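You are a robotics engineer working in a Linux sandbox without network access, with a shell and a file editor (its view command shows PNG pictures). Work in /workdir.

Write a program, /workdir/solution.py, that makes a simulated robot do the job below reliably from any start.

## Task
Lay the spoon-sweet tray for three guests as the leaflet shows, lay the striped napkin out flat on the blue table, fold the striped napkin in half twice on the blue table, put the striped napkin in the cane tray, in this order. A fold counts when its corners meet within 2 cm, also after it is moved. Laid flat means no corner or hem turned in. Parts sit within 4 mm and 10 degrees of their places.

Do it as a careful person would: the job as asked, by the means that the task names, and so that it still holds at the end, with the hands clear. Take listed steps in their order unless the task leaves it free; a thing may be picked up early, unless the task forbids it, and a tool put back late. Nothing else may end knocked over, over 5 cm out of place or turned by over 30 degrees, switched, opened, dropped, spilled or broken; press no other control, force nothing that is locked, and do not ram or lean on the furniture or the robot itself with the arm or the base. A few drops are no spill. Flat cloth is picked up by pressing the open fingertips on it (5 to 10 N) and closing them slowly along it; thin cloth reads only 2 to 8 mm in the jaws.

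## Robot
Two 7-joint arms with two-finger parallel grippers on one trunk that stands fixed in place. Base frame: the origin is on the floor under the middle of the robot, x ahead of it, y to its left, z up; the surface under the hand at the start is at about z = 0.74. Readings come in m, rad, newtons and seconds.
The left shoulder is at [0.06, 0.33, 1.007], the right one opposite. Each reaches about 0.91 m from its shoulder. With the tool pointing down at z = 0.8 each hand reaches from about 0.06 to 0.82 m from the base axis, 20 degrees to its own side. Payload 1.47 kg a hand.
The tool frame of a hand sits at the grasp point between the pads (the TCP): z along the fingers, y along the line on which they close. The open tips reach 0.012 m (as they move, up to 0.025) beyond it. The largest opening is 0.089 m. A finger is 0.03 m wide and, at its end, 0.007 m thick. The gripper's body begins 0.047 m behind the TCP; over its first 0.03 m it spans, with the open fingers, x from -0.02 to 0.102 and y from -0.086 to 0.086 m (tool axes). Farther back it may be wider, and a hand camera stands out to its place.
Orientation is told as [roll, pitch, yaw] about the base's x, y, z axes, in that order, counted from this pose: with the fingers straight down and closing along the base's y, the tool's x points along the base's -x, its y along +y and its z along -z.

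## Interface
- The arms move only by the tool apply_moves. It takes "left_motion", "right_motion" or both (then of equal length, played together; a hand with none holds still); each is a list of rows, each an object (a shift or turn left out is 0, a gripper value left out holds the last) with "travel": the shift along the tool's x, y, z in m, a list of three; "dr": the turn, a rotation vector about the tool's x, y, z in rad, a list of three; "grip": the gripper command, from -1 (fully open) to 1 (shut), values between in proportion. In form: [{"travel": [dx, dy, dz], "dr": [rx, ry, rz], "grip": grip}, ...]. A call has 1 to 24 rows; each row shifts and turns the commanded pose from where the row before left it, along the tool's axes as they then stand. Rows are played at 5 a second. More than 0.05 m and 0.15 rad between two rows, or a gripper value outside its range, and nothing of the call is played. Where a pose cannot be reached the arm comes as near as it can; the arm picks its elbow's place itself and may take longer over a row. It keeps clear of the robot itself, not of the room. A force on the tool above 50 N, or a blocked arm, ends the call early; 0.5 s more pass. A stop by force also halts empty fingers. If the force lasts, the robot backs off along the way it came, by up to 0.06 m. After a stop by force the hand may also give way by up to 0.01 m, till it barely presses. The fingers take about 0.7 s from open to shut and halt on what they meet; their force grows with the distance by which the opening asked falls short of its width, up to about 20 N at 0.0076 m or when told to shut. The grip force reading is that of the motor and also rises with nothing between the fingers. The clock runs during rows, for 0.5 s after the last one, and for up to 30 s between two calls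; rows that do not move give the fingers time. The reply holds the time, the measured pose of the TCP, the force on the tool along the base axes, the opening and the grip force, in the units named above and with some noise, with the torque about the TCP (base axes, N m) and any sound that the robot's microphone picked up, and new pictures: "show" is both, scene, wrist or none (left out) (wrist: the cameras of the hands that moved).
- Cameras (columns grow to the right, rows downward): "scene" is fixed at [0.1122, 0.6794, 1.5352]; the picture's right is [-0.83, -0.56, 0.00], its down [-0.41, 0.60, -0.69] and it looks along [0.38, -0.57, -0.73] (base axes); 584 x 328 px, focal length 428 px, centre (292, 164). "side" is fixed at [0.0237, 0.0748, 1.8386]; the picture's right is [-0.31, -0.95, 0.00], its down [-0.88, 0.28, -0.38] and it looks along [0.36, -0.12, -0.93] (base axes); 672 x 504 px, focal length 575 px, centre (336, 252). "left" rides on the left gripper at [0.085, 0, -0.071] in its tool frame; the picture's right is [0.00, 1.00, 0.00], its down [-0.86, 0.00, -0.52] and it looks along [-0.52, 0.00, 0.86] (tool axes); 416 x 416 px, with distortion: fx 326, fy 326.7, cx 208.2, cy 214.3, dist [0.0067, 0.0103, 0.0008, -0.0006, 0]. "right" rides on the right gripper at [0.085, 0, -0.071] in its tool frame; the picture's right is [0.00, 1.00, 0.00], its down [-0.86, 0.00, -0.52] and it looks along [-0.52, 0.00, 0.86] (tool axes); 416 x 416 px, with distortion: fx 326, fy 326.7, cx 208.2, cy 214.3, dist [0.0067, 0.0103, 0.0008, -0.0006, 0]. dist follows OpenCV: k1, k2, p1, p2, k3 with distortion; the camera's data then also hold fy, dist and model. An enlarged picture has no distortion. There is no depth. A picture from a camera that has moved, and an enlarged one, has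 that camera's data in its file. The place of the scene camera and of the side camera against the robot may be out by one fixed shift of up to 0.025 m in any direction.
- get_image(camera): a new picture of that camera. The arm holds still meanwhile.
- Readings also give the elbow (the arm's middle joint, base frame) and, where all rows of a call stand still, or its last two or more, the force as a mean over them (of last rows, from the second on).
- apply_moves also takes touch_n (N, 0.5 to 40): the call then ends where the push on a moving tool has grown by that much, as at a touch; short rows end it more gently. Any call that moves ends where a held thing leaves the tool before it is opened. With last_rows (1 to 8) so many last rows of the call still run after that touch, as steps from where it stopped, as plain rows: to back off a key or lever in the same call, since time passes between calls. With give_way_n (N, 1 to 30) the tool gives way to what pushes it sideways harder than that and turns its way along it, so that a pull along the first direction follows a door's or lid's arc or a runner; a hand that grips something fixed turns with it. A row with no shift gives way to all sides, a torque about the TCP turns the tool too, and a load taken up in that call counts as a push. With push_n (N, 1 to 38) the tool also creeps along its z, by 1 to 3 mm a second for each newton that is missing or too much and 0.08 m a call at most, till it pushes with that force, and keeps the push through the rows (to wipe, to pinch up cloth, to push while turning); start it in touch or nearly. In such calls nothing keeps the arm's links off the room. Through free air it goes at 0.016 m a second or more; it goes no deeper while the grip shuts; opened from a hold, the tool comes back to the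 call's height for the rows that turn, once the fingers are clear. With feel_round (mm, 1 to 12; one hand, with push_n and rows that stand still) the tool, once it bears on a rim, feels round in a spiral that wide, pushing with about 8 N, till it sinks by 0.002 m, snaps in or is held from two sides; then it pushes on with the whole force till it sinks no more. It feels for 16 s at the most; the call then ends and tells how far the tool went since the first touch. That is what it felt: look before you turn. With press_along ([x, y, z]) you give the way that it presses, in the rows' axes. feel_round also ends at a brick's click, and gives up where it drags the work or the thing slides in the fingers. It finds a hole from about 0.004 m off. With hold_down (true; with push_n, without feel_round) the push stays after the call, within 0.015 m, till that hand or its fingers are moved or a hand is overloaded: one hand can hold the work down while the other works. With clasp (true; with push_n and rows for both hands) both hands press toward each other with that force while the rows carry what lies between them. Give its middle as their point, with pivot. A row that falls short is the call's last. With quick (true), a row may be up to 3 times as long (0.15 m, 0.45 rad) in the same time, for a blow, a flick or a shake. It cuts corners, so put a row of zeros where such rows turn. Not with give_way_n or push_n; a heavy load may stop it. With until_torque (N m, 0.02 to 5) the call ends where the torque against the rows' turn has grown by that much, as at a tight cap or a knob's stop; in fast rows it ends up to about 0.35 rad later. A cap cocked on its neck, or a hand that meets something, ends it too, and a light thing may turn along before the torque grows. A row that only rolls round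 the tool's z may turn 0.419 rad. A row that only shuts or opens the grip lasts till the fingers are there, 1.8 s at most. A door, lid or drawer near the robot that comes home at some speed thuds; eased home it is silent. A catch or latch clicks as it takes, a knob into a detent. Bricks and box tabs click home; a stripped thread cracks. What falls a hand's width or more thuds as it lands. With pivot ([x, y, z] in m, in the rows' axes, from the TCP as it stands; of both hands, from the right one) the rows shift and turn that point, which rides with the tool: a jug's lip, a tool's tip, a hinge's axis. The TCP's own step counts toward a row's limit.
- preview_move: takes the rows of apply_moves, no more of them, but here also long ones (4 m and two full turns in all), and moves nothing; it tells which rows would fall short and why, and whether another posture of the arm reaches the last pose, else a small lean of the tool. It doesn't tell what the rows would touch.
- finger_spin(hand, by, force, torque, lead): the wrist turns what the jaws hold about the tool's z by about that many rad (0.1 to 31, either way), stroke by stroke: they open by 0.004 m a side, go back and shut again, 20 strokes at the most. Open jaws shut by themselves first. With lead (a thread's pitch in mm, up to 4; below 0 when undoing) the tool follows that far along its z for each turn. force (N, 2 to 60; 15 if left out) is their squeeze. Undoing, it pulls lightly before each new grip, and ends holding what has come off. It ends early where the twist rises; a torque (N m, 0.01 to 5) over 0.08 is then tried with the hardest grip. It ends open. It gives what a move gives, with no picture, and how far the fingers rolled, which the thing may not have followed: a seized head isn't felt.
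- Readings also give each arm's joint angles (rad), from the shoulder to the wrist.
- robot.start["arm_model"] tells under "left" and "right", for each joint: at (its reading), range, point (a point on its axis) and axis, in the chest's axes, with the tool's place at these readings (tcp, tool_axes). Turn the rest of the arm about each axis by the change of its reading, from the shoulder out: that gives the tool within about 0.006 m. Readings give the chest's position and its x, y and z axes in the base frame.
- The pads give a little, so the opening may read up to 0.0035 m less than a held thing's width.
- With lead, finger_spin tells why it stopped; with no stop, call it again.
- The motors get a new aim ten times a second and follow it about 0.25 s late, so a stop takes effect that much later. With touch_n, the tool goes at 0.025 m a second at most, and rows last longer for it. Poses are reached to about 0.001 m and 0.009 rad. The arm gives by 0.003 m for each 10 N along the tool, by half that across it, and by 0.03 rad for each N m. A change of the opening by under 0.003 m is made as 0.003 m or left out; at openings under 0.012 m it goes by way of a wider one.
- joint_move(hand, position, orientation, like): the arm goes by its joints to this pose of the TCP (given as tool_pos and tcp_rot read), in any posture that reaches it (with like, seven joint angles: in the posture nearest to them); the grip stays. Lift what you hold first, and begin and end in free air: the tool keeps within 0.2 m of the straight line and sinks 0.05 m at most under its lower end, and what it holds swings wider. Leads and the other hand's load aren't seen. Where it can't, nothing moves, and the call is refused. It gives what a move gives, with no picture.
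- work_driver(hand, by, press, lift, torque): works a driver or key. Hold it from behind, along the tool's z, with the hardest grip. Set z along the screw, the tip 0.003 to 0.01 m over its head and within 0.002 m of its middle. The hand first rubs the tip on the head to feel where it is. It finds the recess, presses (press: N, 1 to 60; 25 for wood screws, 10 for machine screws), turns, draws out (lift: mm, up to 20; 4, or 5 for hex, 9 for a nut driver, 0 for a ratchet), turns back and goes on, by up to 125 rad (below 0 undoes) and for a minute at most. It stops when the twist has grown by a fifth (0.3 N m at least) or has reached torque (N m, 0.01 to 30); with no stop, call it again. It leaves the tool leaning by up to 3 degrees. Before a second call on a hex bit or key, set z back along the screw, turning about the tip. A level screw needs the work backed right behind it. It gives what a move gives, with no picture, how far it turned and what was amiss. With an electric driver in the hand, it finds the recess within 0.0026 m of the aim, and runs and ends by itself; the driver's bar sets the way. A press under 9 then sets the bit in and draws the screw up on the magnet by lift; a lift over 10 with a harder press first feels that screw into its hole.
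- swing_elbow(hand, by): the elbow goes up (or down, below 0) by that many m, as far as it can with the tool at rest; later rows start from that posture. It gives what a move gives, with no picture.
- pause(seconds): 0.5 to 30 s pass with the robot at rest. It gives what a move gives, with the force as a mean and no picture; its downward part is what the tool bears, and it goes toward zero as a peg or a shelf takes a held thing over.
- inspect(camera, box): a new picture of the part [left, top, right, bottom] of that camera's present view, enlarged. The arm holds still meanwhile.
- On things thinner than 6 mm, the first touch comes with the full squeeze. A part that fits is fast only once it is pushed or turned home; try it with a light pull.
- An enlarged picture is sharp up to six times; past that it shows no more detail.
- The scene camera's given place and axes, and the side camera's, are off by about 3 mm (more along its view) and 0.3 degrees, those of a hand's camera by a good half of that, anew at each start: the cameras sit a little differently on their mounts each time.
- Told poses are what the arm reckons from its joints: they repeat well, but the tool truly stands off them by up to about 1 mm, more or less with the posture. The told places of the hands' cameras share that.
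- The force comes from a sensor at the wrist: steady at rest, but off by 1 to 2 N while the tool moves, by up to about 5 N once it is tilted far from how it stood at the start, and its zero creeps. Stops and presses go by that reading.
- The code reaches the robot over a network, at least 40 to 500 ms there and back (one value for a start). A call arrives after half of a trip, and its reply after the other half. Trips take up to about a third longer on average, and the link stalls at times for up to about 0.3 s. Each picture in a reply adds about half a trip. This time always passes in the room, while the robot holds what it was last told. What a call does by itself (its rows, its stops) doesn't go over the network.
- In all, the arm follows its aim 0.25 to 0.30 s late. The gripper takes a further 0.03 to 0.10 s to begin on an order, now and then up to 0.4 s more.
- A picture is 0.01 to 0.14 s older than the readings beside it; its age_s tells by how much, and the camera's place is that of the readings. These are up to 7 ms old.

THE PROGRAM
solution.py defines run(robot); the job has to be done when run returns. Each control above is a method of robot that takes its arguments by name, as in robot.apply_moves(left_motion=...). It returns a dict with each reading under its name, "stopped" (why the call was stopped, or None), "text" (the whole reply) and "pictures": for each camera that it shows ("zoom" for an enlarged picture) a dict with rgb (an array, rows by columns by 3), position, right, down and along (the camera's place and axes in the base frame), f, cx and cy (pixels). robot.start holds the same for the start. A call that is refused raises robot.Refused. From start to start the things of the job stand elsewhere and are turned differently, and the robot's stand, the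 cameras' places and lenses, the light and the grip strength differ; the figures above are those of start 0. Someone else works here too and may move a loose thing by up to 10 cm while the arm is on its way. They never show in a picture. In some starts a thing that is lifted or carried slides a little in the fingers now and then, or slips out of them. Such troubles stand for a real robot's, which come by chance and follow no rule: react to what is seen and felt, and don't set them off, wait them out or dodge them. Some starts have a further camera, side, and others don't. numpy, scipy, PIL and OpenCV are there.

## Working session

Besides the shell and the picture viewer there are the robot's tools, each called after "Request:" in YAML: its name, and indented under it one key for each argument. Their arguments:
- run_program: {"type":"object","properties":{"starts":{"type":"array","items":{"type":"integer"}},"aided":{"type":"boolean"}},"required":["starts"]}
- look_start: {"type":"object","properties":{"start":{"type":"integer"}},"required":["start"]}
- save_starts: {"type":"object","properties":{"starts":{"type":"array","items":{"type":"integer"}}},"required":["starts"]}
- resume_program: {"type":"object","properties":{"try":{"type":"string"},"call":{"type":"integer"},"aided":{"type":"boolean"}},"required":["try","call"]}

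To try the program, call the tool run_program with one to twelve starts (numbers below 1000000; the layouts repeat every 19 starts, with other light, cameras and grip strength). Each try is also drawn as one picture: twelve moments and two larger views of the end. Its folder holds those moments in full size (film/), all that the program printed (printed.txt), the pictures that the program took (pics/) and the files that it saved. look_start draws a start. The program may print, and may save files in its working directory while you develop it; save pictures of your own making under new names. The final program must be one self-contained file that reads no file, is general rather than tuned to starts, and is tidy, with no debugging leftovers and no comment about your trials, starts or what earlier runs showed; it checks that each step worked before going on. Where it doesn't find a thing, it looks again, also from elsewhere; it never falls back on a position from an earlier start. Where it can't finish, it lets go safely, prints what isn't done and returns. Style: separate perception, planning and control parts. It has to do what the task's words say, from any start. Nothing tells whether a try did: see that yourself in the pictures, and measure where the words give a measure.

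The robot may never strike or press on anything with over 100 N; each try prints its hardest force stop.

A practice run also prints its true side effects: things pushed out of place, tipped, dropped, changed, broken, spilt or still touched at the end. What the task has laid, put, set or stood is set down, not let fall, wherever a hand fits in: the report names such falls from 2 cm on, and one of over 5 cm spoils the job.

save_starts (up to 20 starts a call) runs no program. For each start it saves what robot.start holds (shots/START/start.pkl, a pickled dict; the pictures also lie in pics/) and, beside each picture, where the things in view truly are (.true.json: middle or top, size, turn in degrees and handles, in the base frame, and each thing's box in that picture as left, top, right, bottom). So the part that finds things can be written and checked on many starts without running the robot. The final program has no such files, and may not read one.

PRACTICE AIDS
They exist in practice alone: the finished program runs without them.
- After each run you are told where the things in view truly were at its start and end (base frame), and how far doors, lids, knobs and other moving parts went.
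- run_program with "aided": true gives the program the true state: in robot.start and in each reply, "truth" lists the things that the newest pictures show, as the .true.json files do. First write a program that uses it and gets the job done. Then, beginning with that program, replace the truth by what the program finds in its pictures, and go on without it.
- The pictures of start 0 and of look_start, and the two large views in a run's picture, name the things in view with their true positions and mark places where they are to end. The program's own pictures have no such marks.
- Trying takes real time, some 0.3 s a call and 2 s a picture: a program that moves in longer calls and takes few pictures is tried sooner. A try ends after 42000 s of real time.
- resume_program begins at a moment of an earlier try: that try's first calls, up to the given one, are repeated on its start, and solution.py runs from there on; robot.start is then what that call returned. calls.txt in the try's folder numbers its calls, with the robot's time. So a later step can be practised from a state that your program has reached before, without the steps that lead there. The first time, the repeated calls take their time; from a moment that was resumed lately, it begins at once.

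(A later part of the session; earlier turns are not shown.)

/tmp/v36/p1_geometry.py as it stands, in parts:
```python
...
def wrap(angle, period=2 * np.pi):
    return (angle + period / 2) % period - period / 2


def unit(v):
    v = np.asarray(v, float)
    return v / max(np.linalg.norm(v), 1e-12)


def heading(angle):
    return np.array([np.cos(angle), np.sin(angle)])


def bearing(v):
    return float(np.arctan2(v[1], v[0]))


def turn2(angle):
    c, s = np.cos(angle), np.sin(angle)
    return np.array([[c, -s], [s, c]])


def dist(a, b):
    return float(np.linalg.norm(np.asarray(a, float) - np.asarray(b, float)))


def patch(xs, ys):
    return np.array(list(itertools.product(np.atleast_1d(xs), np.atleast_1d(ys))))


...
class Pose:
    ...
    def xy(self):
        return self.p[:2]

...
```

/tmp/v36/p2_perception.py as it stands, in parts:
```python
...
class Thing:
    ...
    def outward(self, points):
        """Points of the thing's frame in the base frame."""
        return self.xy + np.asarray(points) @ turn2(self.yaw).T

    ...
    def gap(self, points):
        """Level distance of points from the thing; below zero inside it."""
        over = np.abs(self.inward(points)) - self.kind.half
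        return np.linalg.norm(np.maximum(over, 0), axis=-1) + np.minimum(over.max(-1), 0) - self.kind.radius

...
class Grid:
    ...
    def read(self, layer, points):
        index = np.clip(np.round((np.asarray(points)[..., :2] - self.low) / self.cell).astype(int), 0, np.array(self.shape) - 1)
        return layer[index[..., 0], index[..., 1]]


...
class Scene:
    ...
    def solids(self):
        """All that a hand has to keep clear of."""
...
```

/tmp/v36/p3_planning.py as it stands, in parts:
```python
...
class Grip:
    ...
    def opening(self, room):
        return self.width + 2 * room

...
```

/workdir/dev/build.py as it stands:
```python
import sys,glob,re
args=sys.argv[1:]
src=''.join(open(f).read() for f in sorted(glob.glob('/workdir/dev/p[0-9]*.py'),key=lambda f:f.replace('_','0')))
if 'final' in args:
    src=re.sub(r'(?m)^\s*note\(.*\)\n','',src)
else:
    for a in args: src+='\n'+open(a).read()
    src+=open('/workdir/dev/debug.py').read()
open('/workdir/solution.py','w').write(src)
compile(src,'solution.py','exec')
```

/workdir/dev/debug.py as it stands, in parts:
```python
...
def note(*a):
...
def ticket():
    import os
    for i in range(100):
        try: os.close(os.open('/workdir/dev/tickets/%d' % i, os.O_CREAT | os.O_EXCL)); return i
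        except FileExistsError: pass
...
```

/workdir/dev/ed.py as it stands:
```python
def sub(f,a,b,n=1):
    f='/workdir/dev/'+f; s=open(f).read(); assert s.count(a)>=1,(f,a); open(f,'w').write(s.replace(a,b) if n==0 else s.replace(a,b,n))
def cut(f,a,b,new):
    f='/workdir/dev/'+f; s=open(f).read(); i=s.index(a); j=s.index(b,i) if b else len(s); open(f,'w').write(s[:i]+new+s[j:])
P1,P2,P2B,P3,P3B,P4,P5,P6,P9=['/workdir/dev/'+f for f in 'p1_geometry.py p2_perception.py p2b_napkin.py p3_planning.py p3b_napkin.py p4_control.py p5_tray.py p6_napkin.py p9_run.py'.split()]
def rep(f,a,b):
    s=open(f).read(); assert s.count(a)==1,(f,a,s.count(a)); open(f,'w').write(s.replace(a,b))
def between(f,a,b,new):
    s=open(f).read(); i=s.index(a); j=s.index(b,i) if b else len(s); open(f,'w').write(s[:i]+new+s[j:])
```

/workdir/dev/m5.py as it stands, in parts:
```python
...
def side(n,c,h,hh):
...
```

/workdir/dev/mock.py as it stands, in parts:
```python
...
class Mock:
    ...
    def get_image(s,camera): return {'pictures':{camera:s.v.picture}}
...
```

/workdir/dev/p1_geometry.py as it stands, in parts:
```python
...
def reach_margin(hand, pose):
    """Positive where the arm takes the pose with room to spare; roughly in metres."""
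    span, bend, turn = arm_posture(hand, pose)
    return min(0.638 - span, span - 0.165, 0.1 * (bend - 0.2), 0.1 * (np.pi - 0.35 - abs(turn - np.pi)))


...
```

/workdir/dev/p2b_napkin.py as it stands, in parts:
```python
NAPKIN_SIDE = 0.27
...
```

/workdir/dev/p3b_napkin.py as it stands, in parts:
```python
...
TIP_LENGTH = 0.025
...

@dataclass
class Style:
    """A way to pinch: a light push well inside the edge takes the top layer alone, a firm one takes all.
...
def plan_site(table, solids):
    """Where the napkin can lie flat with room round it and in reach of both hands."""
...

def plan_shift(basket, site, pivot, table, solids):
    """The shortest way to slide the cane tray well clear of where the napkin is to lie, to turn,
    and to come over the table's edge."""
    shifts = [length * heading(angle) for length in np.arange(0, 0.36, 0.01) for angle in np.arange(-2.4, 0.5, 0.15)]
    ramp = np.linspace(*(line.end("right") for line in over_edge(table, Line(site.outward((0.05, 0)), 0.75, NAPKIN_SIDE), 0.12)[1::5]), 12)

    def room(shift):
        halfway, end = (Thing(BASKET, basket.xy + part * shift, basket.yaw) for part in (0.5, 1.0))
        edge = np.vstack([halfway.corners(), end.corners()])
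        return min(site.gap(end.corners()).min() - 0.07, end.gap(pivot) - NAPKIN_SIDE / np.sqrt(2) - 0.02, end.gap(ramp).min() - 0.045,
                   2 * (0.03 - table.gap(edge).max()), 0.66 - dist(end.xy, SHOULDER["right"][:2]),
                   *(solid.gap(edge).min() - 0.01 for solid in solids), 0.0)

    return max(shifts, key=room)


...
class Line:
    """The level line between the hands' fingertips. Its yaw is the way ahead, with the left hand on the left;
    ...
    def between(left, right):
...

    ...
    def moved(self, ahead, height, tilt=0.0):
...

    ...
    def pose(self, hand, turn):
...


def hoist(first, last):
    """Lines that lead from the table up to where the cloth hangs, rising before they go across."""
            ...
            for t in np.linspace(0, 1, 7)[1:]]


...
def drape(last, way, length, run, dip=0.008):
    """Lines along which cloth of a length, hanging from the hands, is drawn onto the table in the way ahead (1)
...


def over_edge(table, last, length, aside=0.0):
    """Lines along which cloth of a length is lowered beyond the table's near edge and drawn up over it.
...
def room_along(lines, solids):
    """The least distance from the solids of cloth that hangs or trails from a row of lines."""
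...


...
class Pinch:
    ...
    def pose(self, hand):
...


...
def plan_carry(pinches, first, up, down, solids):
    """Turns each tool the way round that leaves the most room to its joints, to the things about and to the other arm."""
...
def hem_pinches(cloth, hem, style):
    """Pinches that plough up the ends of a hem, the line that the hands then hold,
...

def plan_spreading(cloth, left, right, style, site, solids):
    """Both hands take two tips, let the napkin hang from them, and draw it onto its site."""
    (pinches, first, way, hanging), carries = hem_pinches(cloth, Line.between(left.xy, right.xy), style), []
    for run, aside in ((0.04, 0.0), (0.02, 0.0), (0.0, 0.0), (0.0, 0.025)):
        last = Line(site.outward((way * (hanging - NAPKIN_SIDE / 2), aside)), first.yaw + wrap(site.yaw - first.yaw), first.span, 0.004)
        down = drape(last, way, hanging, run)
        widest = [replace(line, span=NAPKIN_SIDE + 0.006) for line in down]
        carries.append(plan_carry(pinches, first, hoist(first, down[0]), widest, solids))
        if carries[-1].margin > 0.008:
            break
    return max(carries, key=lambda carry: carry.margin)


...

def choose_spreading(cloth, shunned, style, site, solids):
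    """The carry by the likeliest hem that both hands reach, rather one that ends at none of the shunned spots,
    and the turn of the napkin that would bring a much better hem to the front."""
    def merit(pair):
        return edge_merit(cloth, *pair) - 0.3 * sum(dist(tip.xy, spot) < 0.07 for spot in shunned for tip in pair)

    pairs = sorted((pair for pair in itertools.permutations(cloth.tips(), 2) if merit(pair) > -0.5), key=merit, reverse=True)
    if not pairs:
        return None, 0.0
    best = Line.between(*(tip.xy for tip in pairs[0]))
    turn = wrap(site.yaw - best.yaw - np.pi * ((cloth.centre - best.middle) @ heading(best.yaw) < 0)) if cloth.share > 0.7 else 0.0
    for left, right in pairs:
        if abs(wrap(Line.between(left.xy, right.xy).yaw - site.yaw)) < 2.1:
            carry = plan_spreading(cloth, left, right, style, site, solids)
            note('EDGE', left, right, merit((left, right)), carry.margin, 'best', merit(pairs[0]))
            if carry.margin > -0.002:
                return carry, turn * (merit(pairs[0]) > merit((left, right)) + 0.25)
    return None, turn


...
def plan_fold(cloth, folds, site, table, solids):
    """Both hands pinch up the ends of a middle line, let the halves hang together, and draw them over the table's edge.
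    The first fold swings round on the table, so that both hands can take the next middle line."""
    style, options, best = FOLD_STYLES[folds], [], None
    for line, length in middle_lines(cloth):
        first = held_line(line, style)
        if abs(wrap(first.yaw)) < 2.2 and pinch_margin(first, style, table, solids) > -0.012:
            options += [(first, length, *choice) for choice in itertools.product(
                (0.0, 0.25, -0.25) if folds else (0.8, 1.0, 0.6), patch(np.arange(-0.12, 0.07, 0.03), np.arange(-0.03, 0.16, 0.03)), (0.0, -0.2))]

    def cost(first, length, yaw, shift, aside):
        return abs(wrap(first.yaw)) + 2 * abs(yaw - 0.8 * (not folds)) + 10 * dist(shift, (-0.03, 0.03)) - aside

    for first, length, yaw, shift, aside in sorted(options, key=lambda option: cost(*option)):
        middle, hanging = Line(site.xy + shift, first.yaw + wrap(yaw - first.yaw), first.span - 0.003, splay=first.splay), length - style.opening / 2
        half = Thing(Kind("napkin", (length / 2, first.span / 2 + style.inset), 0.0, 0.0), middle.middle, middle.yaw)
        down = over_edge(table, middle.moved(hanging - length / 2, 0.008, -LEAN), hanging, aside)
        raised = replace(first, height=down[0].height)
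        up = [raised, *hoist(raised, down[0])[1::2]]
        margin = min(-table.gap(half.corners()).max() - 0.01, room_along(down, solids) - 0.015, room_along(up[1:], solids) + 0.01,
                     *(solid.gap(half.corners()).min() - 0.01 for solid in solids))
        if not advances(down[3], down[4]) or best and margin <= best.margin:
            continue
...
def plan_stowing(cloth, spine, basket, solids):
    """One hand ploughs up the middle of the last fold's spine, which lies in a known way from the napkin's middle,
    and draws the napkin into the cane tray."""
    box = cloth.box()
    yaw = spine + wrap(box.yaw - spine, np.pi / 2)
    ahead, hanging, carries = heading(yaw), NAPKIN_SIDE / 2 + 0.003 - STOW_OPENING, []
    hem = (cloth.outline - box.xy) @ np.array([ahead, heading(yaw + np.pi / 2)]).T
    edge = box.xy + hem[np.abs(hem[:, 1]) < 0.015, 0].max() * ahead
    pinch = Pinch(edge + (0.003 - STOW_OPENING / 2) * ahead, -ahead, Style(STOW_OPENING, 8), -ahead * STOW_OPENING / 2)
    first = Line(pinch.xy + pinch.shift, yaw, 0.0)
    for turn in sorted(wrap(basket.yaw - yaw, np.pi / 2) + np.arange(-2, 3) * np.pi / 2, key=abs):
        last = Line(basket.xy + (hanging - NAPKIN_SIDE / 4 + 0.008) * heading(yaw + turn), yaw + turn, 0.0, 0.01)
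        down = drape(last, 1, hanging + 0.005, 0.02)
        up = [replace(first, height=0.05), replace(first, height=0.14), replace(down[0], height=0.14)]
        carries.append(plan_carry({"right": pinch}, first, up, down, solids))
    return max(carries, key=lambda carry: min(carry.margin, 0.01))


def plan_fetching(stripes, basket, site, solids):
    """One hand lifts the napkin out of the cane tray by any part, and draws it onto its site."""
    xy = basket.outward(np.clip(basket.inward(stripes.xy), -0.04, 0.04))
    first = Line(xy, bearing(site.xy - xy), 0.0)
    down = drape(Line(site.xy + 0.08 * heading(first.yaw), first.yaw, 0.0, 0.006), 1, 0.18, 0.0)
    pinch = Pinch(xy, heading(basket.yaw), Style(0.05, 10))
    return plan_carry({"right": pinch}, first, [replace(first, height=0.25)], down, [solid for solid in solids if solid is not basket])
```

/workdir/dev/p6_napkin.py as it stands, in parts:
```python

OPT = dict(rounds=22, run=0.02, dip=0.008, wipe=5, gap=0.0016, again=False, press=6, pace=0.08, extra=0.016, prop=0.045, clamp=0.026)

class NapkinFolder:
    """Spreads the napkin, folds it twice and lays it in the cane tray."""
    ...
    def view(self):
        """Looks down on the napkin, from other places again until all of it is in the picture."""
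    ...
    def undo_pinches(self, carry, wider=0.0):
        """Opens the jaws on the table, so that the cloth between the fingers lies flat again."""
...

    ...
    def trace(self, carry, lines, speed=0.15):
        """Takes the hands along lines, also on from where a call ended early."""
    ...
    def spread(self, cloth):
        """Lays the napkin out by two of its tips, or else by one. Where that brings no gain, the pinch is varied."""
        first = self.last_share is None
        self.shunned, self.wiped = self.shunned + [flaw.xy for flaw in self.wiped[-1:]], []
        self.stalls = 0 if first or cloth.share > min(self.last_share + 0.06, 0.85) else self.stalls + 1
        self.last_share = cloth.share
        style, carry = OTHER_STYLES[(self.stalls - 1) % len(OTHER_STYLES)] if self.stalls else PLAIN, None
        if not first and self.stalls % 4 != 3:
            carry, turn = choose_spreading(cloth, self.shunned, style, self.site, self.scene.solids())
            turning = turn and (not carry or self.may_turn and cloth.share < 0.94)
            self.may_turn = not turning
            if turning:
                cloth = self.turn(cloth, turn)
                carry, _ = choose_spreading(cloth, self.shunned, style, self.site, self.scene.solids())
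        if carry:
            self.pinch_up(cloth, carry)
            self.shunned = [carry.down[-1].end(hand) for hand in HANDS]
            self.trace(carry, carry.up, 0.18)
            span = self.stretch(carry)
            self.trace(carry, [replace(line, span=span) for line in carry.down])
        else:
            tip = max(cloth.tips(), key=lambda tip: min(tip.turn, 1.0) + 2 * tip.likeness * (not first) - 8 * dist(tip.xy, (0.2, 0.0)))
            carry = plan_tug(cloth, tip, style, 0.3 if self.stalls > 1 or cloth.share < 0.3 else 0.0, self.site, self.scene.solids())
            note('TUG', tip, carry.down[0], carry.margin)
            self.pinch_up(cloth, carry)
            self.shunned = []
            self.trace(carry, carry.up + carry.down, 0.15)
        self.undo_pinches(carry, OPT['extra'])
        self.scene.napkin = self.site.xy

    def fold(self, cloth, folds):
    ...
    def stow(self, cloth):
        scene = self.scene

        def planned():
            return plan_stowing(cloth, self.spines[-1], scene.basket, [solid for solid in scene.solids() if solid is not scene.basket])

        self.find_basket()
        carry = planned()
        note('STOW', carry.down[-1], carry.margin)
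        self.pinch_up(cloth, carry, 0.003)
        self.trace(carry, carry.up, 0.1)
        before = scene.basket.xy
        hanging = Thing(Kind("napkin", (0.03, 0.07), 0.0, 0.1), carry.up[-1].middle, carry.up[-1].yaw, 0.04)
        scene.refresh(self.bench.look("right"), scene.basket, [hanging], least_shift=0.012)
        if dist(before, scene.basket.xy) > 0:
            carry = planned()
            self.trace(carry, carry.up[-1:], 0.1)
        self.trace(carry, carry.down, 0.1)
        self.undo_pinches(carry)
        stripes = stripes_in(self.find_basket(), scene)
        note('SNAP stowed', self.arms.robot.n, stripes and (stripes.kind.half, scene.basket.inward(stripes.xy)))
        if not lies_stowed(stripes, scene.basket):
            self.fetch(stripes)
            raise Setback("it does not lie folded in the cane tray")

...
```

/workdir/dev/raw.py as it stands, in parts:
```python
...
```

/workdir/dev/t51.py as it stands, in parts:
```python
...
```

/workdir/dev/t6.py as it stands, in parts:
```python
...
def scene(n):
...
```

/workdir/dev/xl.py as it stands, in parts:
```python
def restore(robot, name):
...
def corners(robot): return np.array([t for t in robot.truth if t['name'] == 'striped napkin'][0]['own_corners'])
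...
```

```bash
cd /workdir/dev; python3 - <<'E'
from ed import *
rep(P1,"np.pi - 0.35 - abs(turn","np.pi - 0.2 - abs(turn")
rep(P3B,"Line(site.outward((0.05, 0)), 0.75, NAPKIN_SIDE)","Line(folding_place(site) + (0.04, 0.02), 0.7, NAPKIN_SIDE)")
rep(P3B,"def plan_shift",'''def folding_place(site):
    """Where the napkin is to lie between its folds: near its site, and well before the right shoulder."""
    return np.array([site.xy[0] - 0.02, np.clip(site.xy[1], -0.24, -0.17)])


def plan_shift''')
rep(P3B,"(0.0, 0.25, -0.25) if folds else (0.8, 1.0, 0.6), patch(np.arange(-0.12, 0.07, 0.03), np.arange(-0.03, 0.16, 0.03)), (0.0, -0.2))]",
 "(0.0, 0.25) if folds else (0.6, 0.8), patch(np.arange(-0.09, 0.07, 0.03), np.arange(-0.06, 0.1, 0.03)), (0.0, -0.2))]")
rep(P3B,"2 * abs(yaw - 0.8 * (not folds)) + 10 * dist(shift, (-0.03, 0.03)) - aside","2 * yaw + 10 * np.linalg.norm(shift) - aside")
rep(P3B,"Line(site.xy + shift, first.yaw","Line(folding_place(site) + shift, first.yaw")
E
OMP_NUM_THREADS=1 python3 t51.py 2>&1 | sed 's/0\.\([0-9][0-9]\)[0-9]*/.\1/g'
```

```text
0 sh [ .02 -.12] site [ .44 -.24 ] .50 | F1 y.50 [ .21  -.28] -> [ .46 -.21] .60 m10 ex0.0 0.1s | F2 y-.97 [ .21 -.21  ] -> [ .44 -.21  ] .00 m10 ex0.0 0.3s
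1 sh [-.00 -.08] site [ .49 -.14] -.00 | F1 y-.00 [ .31 -.20] -> [ .54  -.14] .60 m12 ex0.0 0.2s | F2 y-.97 [ .31 -.17  ] -> [ .49 -.17  ] -.00 m3 ex0.0 0.2s
2 sh [-.00 -.09] site [ .46 -.18] .15 | F1 y.15 [ .26 -.22] -> [ .48 -.16] .60 m12 ex0.0 0.2s | F2 y-.97 [ .26 -.18 ] -> [ .46 -.18 ] -.00 m12 ex0.0 0.2s
3 sh [ .01 -.05] site [ .48 -.07] .15 | F1 y.15 [ .26 -.21] -> [ .50 -.14] .60 m7 ex0.0 0.1s | F2 y-.97 [ .26 -.17  ] -> [ .48 -.17  ] .00 m8 ex0.0 0.2s
4 sh [-.02 -.04] site [ .49 -.15] -.00 | F1 y-.00 [ .31 -.20] -> [ .54  -.14] .60 m12 ex0.0 0.2s | F2 y-.97 [ .31 -.17  ] -> [ .49 -.17  ] .00 m3 ex0.0 0.2s
5 sh [ .21 -.14] site [ .44 -.24 ] .50 | F1 y.50 [ .16 -.29] -> [ .46 -.21] .60 m10 ex0.0 0.1s | F2 y-.97 [ .16 -.21  ] -> [ .44 -.21  ] .00 m10 ex0.0 0.3s
6 sh [ .01  -.04] site [ .52 -.20] .25 | F1 y.25 [ .31 -.23] -> [ .54 -.17] .60 m8 ex0.0 0.1s | F2 y-.97 [ .31 -.21] -> [ .51 -.19] .25 m6 ex0.1 1.4s
7 sh [-.02 -.05] site [ .52 -.14] .20 | F1 y.20 [ .31 -.20] -> [ .54 -.14] .60 m11 ex0.0 0.1s | F2 y-.97 [ .31 -.18] -> [ .54 -.15] .25 m4 ex0.0 0.6s
8 sh [ .01 -.14] site [ .49 -0.1  ] -.00 | F1 y-.00 [ .31 -.20] -> [ .54  -.14] .60 m12 ex0.0 0.2s | F2 y-.97 [ .31 -.17  ] -> [ .49 -.17  ] .00 m3 ex0.0 0.2s
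9 sh [ .06 -.11] site [ .42 -.27] .55 | F1 y.55 [ .16 -.29] -> [ .44 -.21] .60 m9 ex0.0 0.1s | F2 y-.97 [ .16 -.24  ] -> [ .42 -.24  ] .00 m9 ex0.0 0.2s
10 sh [ .03  -.15] site [ .44 -.24 ] .50 | F1 y.50 [ .16 -.29] -> [ .46 -.21] .60 m10 ex0.0 0.1s | F2 y-.97 [ .16 -.21  ] -> [ .44 -.21  ] .00 m10 ex0.0 0.3s
11 sh [ .01 -.07] site [ .41 -.29] .50 | F1 y.50 [ .16 -.27] -> [ .40 -.21] .60 m7 ex0.0 0.3s | F2 y-.97 [ .16 -.24  ] -> [ .41 -.24  ] .00 m6 ex0.0 0.2s
12 sh [-.01 -.16] site [ .48  -.15] .30 | F1 y.30 [ .26 -.20] -> [ .50 -.14] .60 m8 ex0.0 0.1s | F2 y-.97 [ .26 -.17  ] -> [ .47 -.17  ] .00 m8 ex0.1 0.2s
13 sh [ .13  -.12] site [ .40 -.30] .50 | F1 y.50 [ .16 -.28] -> [ .42 -.21] .60 m4 ex0.0 0.1s | F2 y-.97 [ .16 -.27  ] -> [ .40 -.27  ] .00 m5 ex0.0 0.3s
14 sh [ .05 -.24] site [ .48 -.11] .25 | F1 y.25 [ .16 -.24] -> [ .50 -.14] .60 m8 ex0.0 0.2s | F2 y-.97 [ .16 -.17  ] -> [ .48 -.17  ] .00 m8 ex0.0 0.2s
15 sh [-.01 -.13] site [ .54  -.29] .65 | F1 y.65 [ .31 -.24] -> [ .53 -.18] .60 m8 ex0.0 0.5s | F2 y-.97 [ .31 -.18  ] -> [ .47 -.18  ] .00 m10 ex0.1 2.8s
16 sh [ .03 -.10] site [ .48 -.16] .30 | F1 y.30 [ .26 -.20] -> [ .50 -.14] .60 m8 ex0.0 0.1s | F2 y-.97 [ .26 -.17  ] -> [ .47 -.17  ] .00 m8 ex0.1 0.2s
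17 sh [-.02 -.12] site [ .44 -.24] .50 | F1 y.50 [ .16 -.29] -> [ .46 -.21] .60 m10 ex0.0 0.1s | F2 y-.97 [ .16 -.21  ] -> [ .44 -.21  ] .00 m10 ex0.0 0.3s
18 sh [ .00 -.09] site [ .49 -.31] .60 | F1 y.60 [ .26 -.27] -> [ .48 -.21] .60 m11 ex0.0 0.2s | F2 y-.97 [ .26 -.25 ] -> [ .49 -.22] .25 m6 ex0.1 1.4s
```

```bash
cd /workdir/runs; grep -h '^TRACE' 03[1-6]*/log.txt 045*/log.txt 054*/log.txt | sort | uniq -c; grep -h -B1 '^TRACE lost' 03[1-6]*/log.txt 045*/log.txt 054*/log.txt | grep -v '^TRACE' | grep -v '^--' | cut -c1-290 | head -20; grep -c '^PINCH' 03[1-6]*/log.txt 045*/log.txt 054*/log.txt | awk -F: '{s+=$2} END {print s}'
```

```text
     10 TRACE lost
    107 TRACE short
  #523 t1109/1899 trace<fold<fold_and_stow L P(0.4850 0.0348 h0.0452 y4.71 l-0.00,0.00) F[0.0,1.1,-0.3] w0.0019 g24 R P(0.4850 -0.0951 h0.0466 y1.57 l0.00,-0.00) F[-0.5,-0.4,0.4] w0.0065 g2 stopped in row 4 (left hand): the held thing left the tool; the commanded p
  #609 t1517/2997 trace<spread<flatten L P(0.5634 -0.0955 h0.2350 y2.20 l0.07,-0.05) F[1.2,-0.8,0.2] w0.0056 g0 R P(0.6475 -0.2309 h0.2387 y2.20 l-0.00,0.00) F[-1.0,1.3,0.0] w0.0028 g15 stopped in row 17 (left hand): the held thing left the tool; the commanded 
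  #176 t368/1176 trace<spread L P(0.5558 -0.1146 h0.2705 y3.73 l0.09,-0.08) F[0.0,-0.6,0.5] w0.0020 g3 R P(0.6737 -0.2736 h0.2717 y3.73 l0.02,0.00) F[-0.3,-0.6,0.2] w0.0000 g15 stopped in row 13 (right hand): the held thing left the tool; the commanded
  #551 t1011/2142 trace<spread<flatten L P(0.3679 -0.0676 h0.1137 y2.21 l-0.00,-0.00) F[0.1,-0.5,-0.1] w0.0000 g23 R P(0.4766 -0.2212 h0.1146 y2.21 l-0.01,-0.00) F[0.2,0.0,0.3] w0.0022 g28 stopped in row 4 (left hand): the held thing left the tool; the commanded p
  #553 t1135/1671 trace<spread<flatten R P(0.4247 -0.2561 h0.0487 y2.23 l0.00,0.01) F[-0.5,-0.2,0.1] w0.0000 g17 stopped in row 5 (right hand): the held thing left the tool; the commanded 
  #802 t1839/3295 trace<spread<flatten L P(0.4685 -0.1393 h0.1207 y1.27 l0.00,0.00) F[-0.2,-0.2,0.0] w0.0000 g16 R P(0.4041 -0.3571 h0.1238 y1.26 l0.00,0.00) F[0.0,0.0,0.4] w0.0020 g21 stopped in row 4 (left hand): the held thing left the tool; the commanded p
  #733 t1284/2175 trace<_fold<fold_and_stow L P(0.3930 -0.2224 h0.0866 y2.21 l0.00,-0.00) F[0.1,0.9,0.3] w0.0020 g28 R P(0.5545 -0.4375 h0.0869 y2.22 l0.00,0.00) F[0.1,0.5,-0.4] w0.0000 g22 stopped in row 3 (right hand): the held thing left the tool; the commanded 
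  #565 t1210/2398 trace<spread<_sp L P(0.4311 -0.0502 h0.1068 y1.67 l0.00,-0.00) F[-0.3,0.2,0.3] w0.0019 g24 R P(0.4563 -0.3134 h0.1083 y1.67 l-0.01,0.00) F[-0.7,0.6,0.5] w0.0000 g20 stopped in row 3 (right hand): the held thing left the tool; the commanded 
  #533 t908/1397 trace<spread<_sp L P(0.5362 0.0031 h0.1204 y1.80 l-0.01,0.01) F[-0.4,-0.4,0.1] w0.0000 g20 R P(0.5911 -0.2519 h0.1199 y1.80 l-0.01,0.00) F[-0.4,-0.1,-0.4] w0.0020 g28 stopped in row 4 (left hand): the held thing left the tool; the commanded p
  #486 t1015/1929 trace<spread<_sp L P(0.4960 0.0155 h0.1231 y1.81 l-0.00,-0.00) F[-0.3,0.0,0.7] w0.0021 g24 R P(0.5478 -0.2168 h0.1212 y1.81 l-0.01,0.00) F[-0.2,0.1,-0.2] w0.0000 g19 stopped in row 4 (right hand): the held thing left the tool; the commanded 
1983
```

```bash
cd /workdir/dev; python3 - <<'E'
from ed import *
between(P3B,'def plan_spreading','@dataclass\nclass Stroke','''def plan_spreading(cloth, left, right, style, site, table, solids):
    """Both hands take two tips, let the napkin hang from them, and draw it onto its site:
    over the table's edge if they hold its far side."""
    (pinches, first, way, hanging), carries = hem_pinches(cloth, Line.between(left.xy, right.xy), style), []
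    last = Line(site.outward((way * (hanging - NAPKIN_SIDE / 2), 0)), first.yaw + wrap(site.yaw - first.yaw), first.span, 0.004)
    landings = [over_edge(table, last, hanging, aside) for aside in (0.0, -0.2, 0.2) if way > 0 and OPT['edge']]
    landings += [drape(replace(last, middle=last.middle + aside * heading(last.yaw + np.pi / 2)), way, hanging, run)
                 for run, aside in ((0.04, 0.0), (0.02, 0.0), (0.0, 0.0), (0.0, 0.025))]
    for down in landings:
        widest = [replace(line, span=NAPKIN_SIDE + 0.006) for line in down]
        carries.append(plan_carry(pinches, first, hoist(first, down[0]), widest, solids))
        if down[0].tilt:
            carries[-1].margin = min(carries[-1].margin, room_along(widest, solids))
        if carries[-1].margin > (0.002 if down[0].tilt else 0.008):
            break
    return max(carries, key=lambda carry: carry.margin)


''')
s=open(P3B).read()
s=s.replace("def choose_spreading(cloth, shunned, style, site, solids)","def choose_spreading(cloth, shunned, style, site, table, solids)").replace("plan_spreading(cloth, left, right, style, site, solids)\n","plan_spreading(cloth, left, right, style, site, table, solids)\n")
open(P3B,'w').write(s)
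s=open(P6).read()
s=s.replace("choose_spreading(cloth, self.shunned, style, self.site, self.scene.solids())","choose_spreading(cloth, self.shunned, style, self.site, self.scene.table, self.scene.solids())").replace("OPT = dict(","OPT = dict(edge=True, ")
open(P6,'w').write(s)
between(P3B,'    for turn in sorted(wrap(basket.yaw - yaw','def plan_fetching','''    toward = yaw + wrap(bearing(basket.xy - first.middle) - yaw)
    for turn in sorted(wrap(basket.yaw - toward, np.pi / 2) + np.arange(-1, 2) * np.pi / 2, key=abs):
        wall = Line(basket.xy - basket.kind.half[0] * heading(toward + turn), toward + turn, 0.0)
        last = wall.moved(basket.kind.half[0] + hanging - NAPKIN_SIDE / 4 + 0.008, 0.01)
        up = [first.moved(0.01, 0.02), wall.moved(-0.07, 0.02), wall.moved(-0.03, 0.045)]
        carries.append(plan_carry({"right": pinch}, first, up, [wall.moved(0.04, 0.045), last.moved(-0.02, 0.03), last], solids))
        carries[-1].margin = min(carries[-1].margin, basket.gap(np.linspace(up[0].middle, up[1].middle, 20)).min() - 0.05)
    return max(carries, key=lambda carry: min(carry.margin, 0.01))


''')
rep(P3B,"    and draws the napkin into the cane tray.","    slides the napkin up to the cane tray, and draws it in over the wall.")
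E
sed -n '/^def choose_spreading/,/^def plan_flip/p' p3b_napkin.py
cat > xr.py <<'E'
def run(robot):
    V = ticket(); robot.tag = 'cloth'
    B = restore(robot, '221'); F = NapkinFolder(B); S = B.scene; A = B.arms
    F.site = plan_site(S.table, [s for s in S.solids() if s is not S.basket]); note('TRAY DONE')
    cloth = F.view(); F.spines = [bearing(cloth.centre - corners(robot)[:, :2].mean(0))]
    F.fold(cloth, 1)
    cloth = F.view()
    F.fetch = lambda s: None
    try: F.stow(cloth)
    except Setback as s: note('SETBACK', s)
E
rm -f tickets/*; python3 build.py xl.py xr.py
```

```text
def choose_spreading(cloth, shunned, style, site, table, solids):
    """The carry by the likeliest hem that both hands reach, rather one that ends at none of the shunned spots,
    and the turn of the napkin that would bring a much better hem to the front."""
    def merit(pair):
        return edge_merit(cloth, *pair) - 0.3 * sum(dist(tip.xy, spot) < 0.07 for spot in shunned for tip in pair)

    pairs = sorted((pair for pair in itertools.permutations(cloth.tips(), 2) if merit(pair) > -0.5), key=merit, reverse=True)
    if not pairs:
        return None, 0.0
    best = Line.between(*(tip.xy for tip in pairs[0]))
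    turn = wrap(site.yaw - best.yaw - np.pi * ((cloth.centre - best.middle) @ heading(best.yaw) < 0)) if cloth.share > 0.7 else 0.0
    for left, right in pairs:
        if abs(wrap(Line.between(left.xy, right.xy).yaw - site.yaw)) < 2.1:
            carry = plan_spreading(cloth, left, right, style, site, table, solids)
            note('EDGE', left, right, merit((left, right)), carry.margin, 'best', merit(pairs[0]))
            if carry.margin > -0.002:
                return carry, turn * (merit(pairs[0]) > merit((left, right)) + 0.25)
    return None, turn


def plan_flip(cloth, flaw, site, solids):
```

Request:
resume_program:
  try: "036_start221"
  call: 163
  aided: true

```text
start 221: the program ran to its end; ended at 492 s after 43 calls; force stops 0; side effects: none; picture: runs/059_start221/film.png
truly, at the start (base frame, m): serving tray middle [0.576, 0.188, 0.761], turned -91.0 degrees; guest glass middle [0.485, 0.5, 0.778], turned 63.0 degrees; sweet dish middle [0.655, 0.618, 0.756], turned 164.0 degrees; sweet fork middle [0.331, 0.151, 0.8], turned -97.0 degrees; guest glass middle [0.347, 0.513, 0.778], turned -124.0 degrees; sweet dish middle [0.445, 0.378, 0.756], turned -93.0 degrees; sweet fork middle [0.328, 0.127, 0.8], turned -97.0 degrees; guest glass middle [0.449, 0.246, 0.778], turned 61.0 degrees; sweet dish middle [0.355, 0.366, 0.756], turned 163.0 degrees; sweet fork middle [0.33, 0.103, 0.8], turned -97.0 degrees; fig sweet jar middle [0.441, 0.144, 0.774], turned -108.0 degrees; striped napkin middle [0.508, -0.041, 0.756], its own corners [[0.399, 0.0, 0.741], [0.44, -0.036, 0.741], [0.592, -0.049, 0.741], [0.527, 0.047, 0.769]], 33% lying open; blue table top [0.655, 0.1, 0.74], turned 90.0 degrees; cane tray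 top [0.416, -0.315, 0.745], turned 100.0 degrees; fork block middle [0.331, 0.127, 0.757], turned -97.0 degrees; cane tray middle [0.416, -0.315, 0.751], turned -80.0 degrees
truly, at the end (base frame, m): serving tray middle [0.576, 0.188, 0.761], turned -91.0 degrees; guest glass middle [0.485, 0.5, 0.778], turned 63.0 degrees; sweet dish middle [0.655, 0.618, 0.756], turned 164.0 degrees; sweet fork middle [0.331, 0.151, 0.8], turned -97.0 degrees; guest glass middle [0.347, 0.513, 0.778], turned -124.0 degrees; sweet dish middle [0.445, 0.378, 0.756], turned -93.0 degrees; sweet fork middle [0.328, 0.127, 0.8], turned -97.0 degrees; guest glass middle [0.449, 0.246, 0.778], turned 61.0 degrees; sweet dish middle [0.355, 0.366, 0.756], turned 163.0 degrees; sweet fork middle [0.33, 0.103, 0.8], turned -97.0 degrees; fig sweet jar middle [0.441, 0.144, 0.774], turned -108.0 degrees; striped napkin middle [0.425, -0.487, 0.75], its own corners [[0.348, -0.452, 0.751], [0.355, -0.432, 0.746], [0.356, -0.433, 0.747], [0.359, -0.43, 0.752]], 24% lying open; blue table top [0.655, 0.1, 0.74], turned 90.0 degrees; cane tray top [0.43, -0.494, 0.745], turned 100.0 degrees; cane tray middle [0.43, -0.494, 0.751], turned -80.0 degrees
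```

```bash
cd /workdir/dev; python3 t28.py '059*' 2; sed -n '/^STAGE H/,$p' ../runs/059_start221/log.txt | grep -v '^STAGE' | cut -c1-230; python3 raw.py 3 416 '059*:view|stowed'
```

```text
221 ('0.044', '8') l2.6 0.0157
221 ('0.044', '8') l1.9 r2.9
    0 s113  -80 -136    |  -74 -134    |  -72  135    |  -72  136    |
    C       -64 -103  28|  -59 -106  32|  -61  100  28|  -61  104  31| E209
    H       -76  -23 107|  -66  -19 118|  -78    1 104|  -76    4 115| E28
  std       -80 -108   4|  -70 -115   7|  -77 -100   7|  -73 -113   7| E17
    R E17 #26
  #18 t442/175 trace<_fold L P(0.4883 -0.1081 h0.0281 y4.71 l-0.50,-0.05) F[-0.1,0.2,0.9] w0.0026 g28 R P(0.4901 -0.2323 h0.0318 y1.57 l-0.50,0.06) F[0.0,-3.5,4.5] w0.0032 g25
  #19 pic right _truth<_fold [[0.37,-0.252,0.744],[0.378,-0.249,0.741],[0.365,-0.245,0.741],[0.363,-0.242,0.741]] 0.23
  #20 t444/186 set_opening<release<_fold L P(0.4883 -0.1085 h0.0292 y4.71 l-0.50,-0.05) F[-0.9,-0.1,2.0] w0.0154 g0 R P(0.4899 -0.2320 h0.0313 y1.57 l-0.51,0.06) F[0.1,-2.4,-0.8] w0.0157 g0
  #21 t446/191 release<_fold L P(0.5134 -0.1058 h0.1326 y4.71 l-0.50,-0.06) F[-0.2,0.2,0.5] w0.0154 g0 R P(0.5124 -0.2346 h0.1335 y1.57 l-0.50,0.06) F[0.4,-2.5,-0.8] w0.0157 g0
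  #22 t447/191 set_opening<release<_fold L P(0.5132 -0.1057 h0.1325 y4.71 l-0.50,-0.06) F[-0.2,0.3,0.5] w0.0403 g0 R P(0.5125 -0.2347 h0.1336 y1.57 l-0.50,0.06) F[0.2,-2.3,-0.7] w0.0403 g0
  #23 t453/195 travel<park<take_turn L P(0.2496 0.6202 h0.3603 y4.10 l0.00,0.00) F[-0.2,0.6,0.8] w0.0403 g0
  #24 t458/198 travel<view R P(0.4182 -0.1744 h0.3634 y3.55 l0.31,0.14) F[0.2,-0.1,1.4] w0.0890 g0
  #25 t460/199 unwind<view R P(0.4184 -0.1741 h0.3630 y3.55 l0.32,0.14) F[0.2,0.0,1.6] w0.0890 g0
UNWIND right [0.431, -0.572, -0.016, 2.286, -0.014, 1.082, 0.016]
  #26 pic right look<view [[0.37,-0.254,0.744],[0.379,-0.251,0.741],[0.366,-0.247,0.741],[0.363,-0.244,0.741]] 0.26
SNAP view 26 share 0.27 box [142 145] d 7 T 0.26 [10, 14, 4, 13, 9, 17] z [4 1 1 1]
  #27 t463/202 travel<find_basket<stow R P(0.4101 -0.4822 h0.2336 y2.74 l0.31,-0.13) F[0.1,0.7,0.2] w0.0890 g0
  #28 pic right look<find_basket<stow [[0.37,-0.254,0.744],[0.379,-0.251,0.741],[0.366,-0.247,0.741],[0.363,-0.244,0.741]] 0.26
   refresh cane tray [ 0.4315 -0.4918] [ 0.0004 -0.0008] -0.0007 1.0
STOW Line(0.435 -0.510 y-1.40 s0.000 h0.010) 0.02
  #29 t468/205 travel<come_over<pinch_up R P(0.4737 -0.1731 h0.1292 y4.77 l-0.00,-0.00) F[0.0,-0.5,0.2] w0.0602 g0
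  #30 pic right look<come_over<pinch_up [[0.37,-0.254,0.744],[0.379,-0.251,0.741],[0.366,-0.247,0.741],[0.363,-0.244,0.741]] 0.26
  #31 t470/207 come_over<pinch_up<stow R P(0.4723 -0.1750 h0.0419 y4.77 l0.00,0.00) F[0.3,-0.6,0.0] w0.0602 g0
  #32 t472/214 touch_down<work_jaws<pinch_up R P(0.4733 -0.1746 h0.0237 y4.77 l0.00,0.00) F[-0.1,-0.4,1.2] w0.0602 g0 touch
  #33 t476/234 work_jaws<pinch_up<stow R P(0.4468 -0.1759 h0.0273 y4.78 l0.01,0.00) F[2.6,-0.5,8.1] w0.0083 g8
PINCH r8.3 0.02 Style(opening=0.06, push=8, cover=1.0, inset=0.0, turn=0.0)
  #34 t479/260 trace<stow R P(0.4063 -0.3695 h0.0660 y3.32 l-0.00,-0.01) F[0.1,-0.4,0.0] w0.0035 g28
  #35 pic right look<stow [[0.321,-0.319,0.745],[0.327,-0.311,0.741],[0.33,-0.3,0.741],[0.332,-0.297,0.745]] 0.19
   refresh cane tray [ 0.4355 -0.4911] [0.004  0.0007] 0.0099 0.1562
  #36 t482/282 trace<stow R P(0.4340 -0.5099 h0.0350 y3.31 l0.00,0.00) F[-0.1,-0.3,0.9] w0.0035 g28
  #37 t483/291 touch_down<work_jaws<undo_pinches R P(0.4339 -0.5103 h0.0342 y3.31 l-0.00,0.00) F[0.1,-0.5,1.9] w0.0035 g28 touch
  #38 t484/299 touch_down<work_jaws<undo_pinches R P(0.4340 -0.5101 h0.0338 y3.31 l-0.00,0.00) F[0.2,-0.5,2.3] w0.0035 g28 touch
  #39 t485/308 touch_down<work_jaws<undo_pinches R P(0.4338 -0.5098 h0.0337 y3.31 l-0.00,0.00) F[0.5,-0.5,1.9] w0.0035 g28 touch
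  #40 t487/320 work_jaws<undo_pinches<stow R P(0.4391 -0.5396 h0.0328 y3.31 l-0.00,0.01) F[0.1,-0.1,0.0] w0.0602 g0
  #41 t489/322 rise<undo_pinches<stow R P(0.4389 -0.5395 h0.1029 y3.31 l-0.00,0.01) F[-0.2,-0.5,0.0] w0.0602 g0
  #42 t492/323 travel<find_basket<stow R P(0.4103 -0.4821 h0.2328 y2.73 l0.31,-0.14) F[0.2,0.4,0.0] w0.0890 g0
  #43 pic right look<find_basket<stow [[0.348,-0.452,0.751],[0.355,-0.432,0.746],[0.356,-0.433,0.747],[0.359,-0.43,0.752]] 0.24
   refresh cane tray [ 0.4315 -0.4928] [ 0.     -0.0009] 0.0017 1.0
SNAP stowed 43 (array([0.0668, 0.051 ]), array([-0.0019,  0.0176]))
```

View /workdir/v/a.png

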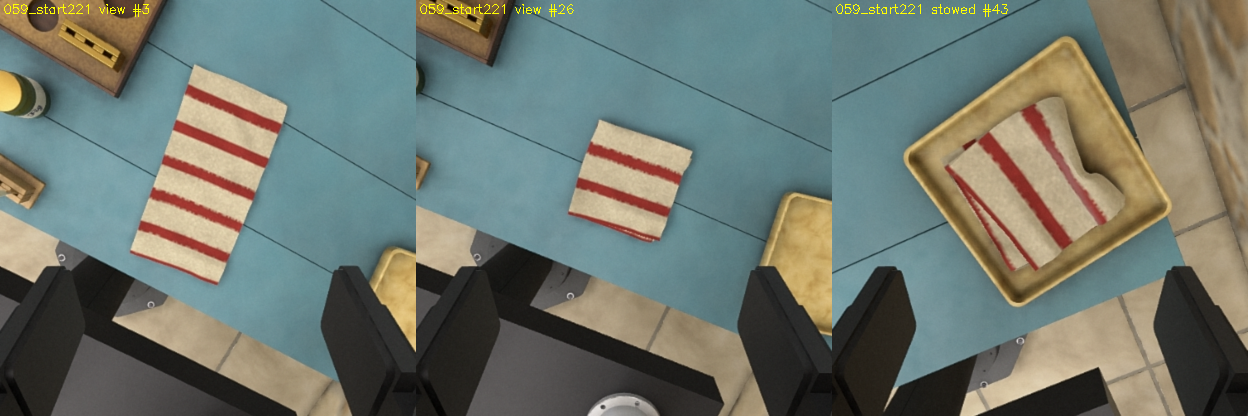

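```bash
cd /workdir/dev; python3 - <<'E'
from ed import *
between(P3B,'        up = [first.moved(0.01, 0.02)','    return max(carries, key=lambda carry: min(carry.margin, 0.01))\n\n\ndef plan_fetching','''        down = [wall.moved(ahead, height) for ahead, height in ((-0.16, 0.125), (-0.1, 0.095), (-0.02, 0.05), (0.04, 0.045))]
        up = [first.moved(0.02, 0.05), first.moved(0.0, 0.14), replace(down[0], height=0.14)]
        carries.append(plan_carry({"right": pinch}, first, up, down + [last.moved(-0.02, 0.03), last], solids))
        carries[-1].margin = min(carries[-1].margin, room_along(down, solids) - NAPKIN_SIDE / 4)
''')
rep(P3B,"    slides the napkin up to the cane tray, and draws it in over the wall.","    and draws the napkin into the cane tray over the wall.")
rep(P3B,"hanging - NAPKIN_SIDE / 4 + 0.008, 0.01)","hanging - NAPKIN_SIDE / 4 + 0.018, 0.012)")
rep(P6,'''        self.trace(carry, carry.down, 0.1)
        self.undo_pinches(carry)
''','''        self.trace(carry, carry.down, 0.1)
        self.undo_pinches(carry, -0.016)
''')
E
cat >> xl.py <<'E'
def _one(self, tag):
    r = self.arms.robot; p = self.arms.pose('right'); r.get_image(camera='right')
    t = [t for t in r.truth or [] if t['name'] == 'striped napkin']
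    if t:
        C = np.array(t[0]['own_corners']); tip = p.p + TIP_LENGTH * p.R[:, 2]; D = C - tip; a = unit(p.R[:2, 1]); a = a * np.sign(-D[:, :2].mean(0) @ a); b = turn2(np.pi / 2) @ a
        note('ONE', tag, r.n, '|'.join('%4.0f %4.0f %4.0f' % (1000 * d[:2] @ b, 1000 * d[:2] @ a, -1000 * d[2]) for d in D), 'E%.0f' % (1000 * max(dist(u, v) for u in C for v in C)), 'w%.1f' % (1000 * self.arms.opening('right')))
_stow, _trace, _undo = NapkinFolder.stow, NapkinFolder.trace, NapkinFolder.undo_pinches
def _st(self, cloth):
    self.stowing = True
    try: _stow(self, cloth)
    finally: self.stowing = False
def _tr(self, carry, lines, speed=0.15):
    if getattr(self, 'stowing', 0) and len(lines) == 3: _one(self, 'pinched'); _trace(self, carry, lines, speed); _one(self, 'hang')
    elif getattr(self, 'stowing', 0) and len(lines) == 6: _trace(self, carry, lines[:3], speed); _one(self, 'wall'); _trace(self, carry, lines[3:], speed); _one(self, 'in'); self.stowing = False
    else: _trace(self, carry, lines, speed)
NapkinFolder.stow, NapkinFolder.trace = _st, _tr
E
rm -f tickets/*; python3 build.py xl.py xr.py
```

```text
(no output)
```

Request:
resume_program:
  try: "036_start221"
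  call: 163
  aided: true

```text
start 221: the program ran to its end; ended at 493 s after 48 calls; force stops 0; side effects: none; picture: runs/060_start221/film.png
truly, at the start (base frame, m): serving tray middle [0.576, 0.188, 0.761], turned -91.0 degrees; guest glass middle [0.485, 0.5, 0.778], turned 63.0 degrees; sweet dish middle [0.655, 0.618, 0.756], turned 164.0 degrees; sweet fork middle [0.331, 0.151, 0.8], turned -97.0 degrees; guest glass middle [0.347, 0.513, 0.778], turned -124.0 degrees; sweet dish middle [0.445, 0.378, 0.756], turned -93.0 degrees; sweet fork middle [0.328, 0.127, 0.8], turned -97.0 degrees; guest glass middle [0.449, 0.246, 0.778], turned 61.0 degrees; sweet dish middle [0.355, 0.366, 0.756], turned 163.0 degrees; sweet fork middle [0.33, 0.103, 0.8], turned -97.0 degrees; fig sweet jar middle [0.441, 0.144, 0.774], turned -108.0 degrees; striped napkin middle [0.508, -0.041, 0.756], its own corners [[0.399, 0.0, 0.741], [0.44, -0.036, 0.741], [0.592, -0.049, 0.741], [0.527, 0.047, 0.769]], 33% lying open; blue table top [0.655, 0.1, 0.74], turned 90.0 degrees; cane tray top [0.416, -0.315, 0.745], turned 100.0 degrees; fork block middle [0.331, 0.127, 0.757], turned -97.0 degrees; cane tray middle [0.416, -0.315, 0.751], turned -80.0 degrees
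truly, at the end (base frame, m): serving tray middle [0.576, 0.188, 0.761], turned -91.0 degrees; guest glass middle [0.485, 0.5, 0.778], turned 63.0 degrees; sweet dish middle [0.655, 0.618, 0.756], turned 164.0 degrees; sweet fork middle [0.331, 0.151, 0.8], turned -97.0 degrees; guest glass middle [0.347, 0.513, 0.778], turned -124.0 degrees; sweet dish middle [0.445, 0.378, 0.756], turned -93.0 degrees; sweet fork middle [0.328, 0.127, 0.8], turned -97.0 degrees; guest glass middle [0.449, 0.246, 0.778], turned 61.0 degrees; sweet dish middle [0.355, 0.366, 0.756], turned 163.0 degrees; sweet fork middle [0.33, 0.103, 0.8], turned -97.0 degrees; fig sweet jar middle [0.441, 0.144, 0.774], turned -108.0 degrees; striped napkin middle [0.427, -0.495, 0.75], its own corners [[0.346, -0.47, 0.748], [0.355, -0.439, 0.746], [0.356, -0.442, 0.747], [0.362, -0.438, 0.757]], 25% lying open; blue table top [0.655, 0.1, 0.74], turned 90.0 degrees; cane tray top [0.43, -0.493, 0.745], turned 100.0 degrees; cane tray middle [0.43, -0.493, 0.751], turned -80.0 degrees
```

```bash
cd /workdir/dev; python3 t28.py '060*' 2; sed -n '/^STAGE std/,$p' ../runs/060_start221/log.txt | grep -v '^STAGE' | grep -v '^  #.* t[0-9]' | cut -c1-230; python3 raw.py 3 416 '060*:view|stowed'
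```

```text
221 ('0.044', '8') l2.6 0.0157
221 ('0.044', '8') l2.6 r3.2
    0 s112  -80 -136    |  -74 -134    |  -73  134    |  -73  135    |
    C       -64 -103  28|  -59 -102  32|  -64   97  28|  -63  100  31| E204
    H       -78  -18 103|  -71  -15 113|  -77    5 100|  -76    7 108| E26
  std       -84 -103   4|  -74 -111   7|  -78  -97   7|  -75 -108   7| E15
    R E15 #26
UNWIND right [0.398, -0.579, 0.01, 2.293, 0.009, 1.079, -0.007]
  #26 pic right look<view [[0.374,-0.254,0.745],[0.381,-0.25,0.741],[0.369,-0.246,0.741],[0.367,-0.245,0.741]] 0.26
SNAP view 26 share 0.27 box [141 145] d 7 T 0.26 [9, 13, 2, 12, 10, 15] z [5 1 1 1]
  #28 pic right look<find_basket<stow [[0.374,-0.254,0.745],[0.381,-0.25,0.741],[0.369,-0.246,0.741],[0.367,-0.245,0.741]] 0.26
   refresh cane tray [ 0.4316 -0.4918] [ 0.0005 -0.0007] 0.0006 0.9896
STOW Line(0.437 -0.520 y-1.40 s0.000 h0.012) 0.031
  #30 pic right look<come_over<pinch_up [[0.374,-0.254,0.745],[0.381,-0.25,0.741],[0.369,-0.246,0.741],[0.367,-0.245,0.741]] 0.26
PINCH r9.6 0.031 Style(opening=0.06, push=8, cover=1.0, inset=0.0, turn=0.0)
  #34 pic right _one<_tr<stow [[0.371,-0.253,0.745],[0.377,-0.249,0.741],[0.365,-0.245,0.741],[0.363,-0.243,0.742]] 0.2
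ONE pinched 34  -71  -85   -2| -68  -79    2| -63  -90    2| -61  -92    1 E15 w9.6
  #36 pic right _one<_tr<stow [[0.315,-0.249,0.794],[0.341,-0.255,0.757],[0.337,-0.253,0.766],[0.336,-0.233,0.766]] 0.09
ONE hang 36  -70   -6   82| -45    5  119| -49    2  110| -46  -18  110 E46 w3.8
  #37 pic right look<stow<_st [[0.315,-0.248,0.794],[0.341,-0.253,0.757],[0.337,-0.251,0.766],[0.336,-0.232,0.766]] 0.09
   refresh cane tray [ 0.4323 -0.4917] [0.0008 0.0001] -0.0067 0.026
  #39 pic right _one<_tr<stow [[0.329,-0.334,0.743],[0.344,-0.305,0.741],[0.342,-0.307,0.741],[0.347,-0.301,0.75]] 0.19
ONE wall 39  -75  -58   47| -55  -84   49| -57  -82   49| -51  -88   40 E38 w3.8
  #41 pic right _one<_tr<stow [[0.347,-0.467,0.748],[0.355,-0.435,0.746],[0.356,-0.438,0.747],[0.363,-0.434,0.757]] 0.22
ONE in 41  -80  -68    5| -66  -98    7| -66  -95    6| -58  -98   -4 E38 w3.8
  #48 pic right look<find_basket<stow [[0.346,-0.47,0.748],[0.355,-0.439,0.746],[0.356,-0.442,0.747],[0.362,-0.438,0.757]] 0.25
   refresh cane tray [ 0.4314 -0.4921] [-0.0001 -0.0003] 0.0003 0.9792
SNAP stowed 48 (array([0.0707, 0.0496]), array([ 0.0119, -0.0108]))
SETBACK it does not lie folded in the cane tray
```

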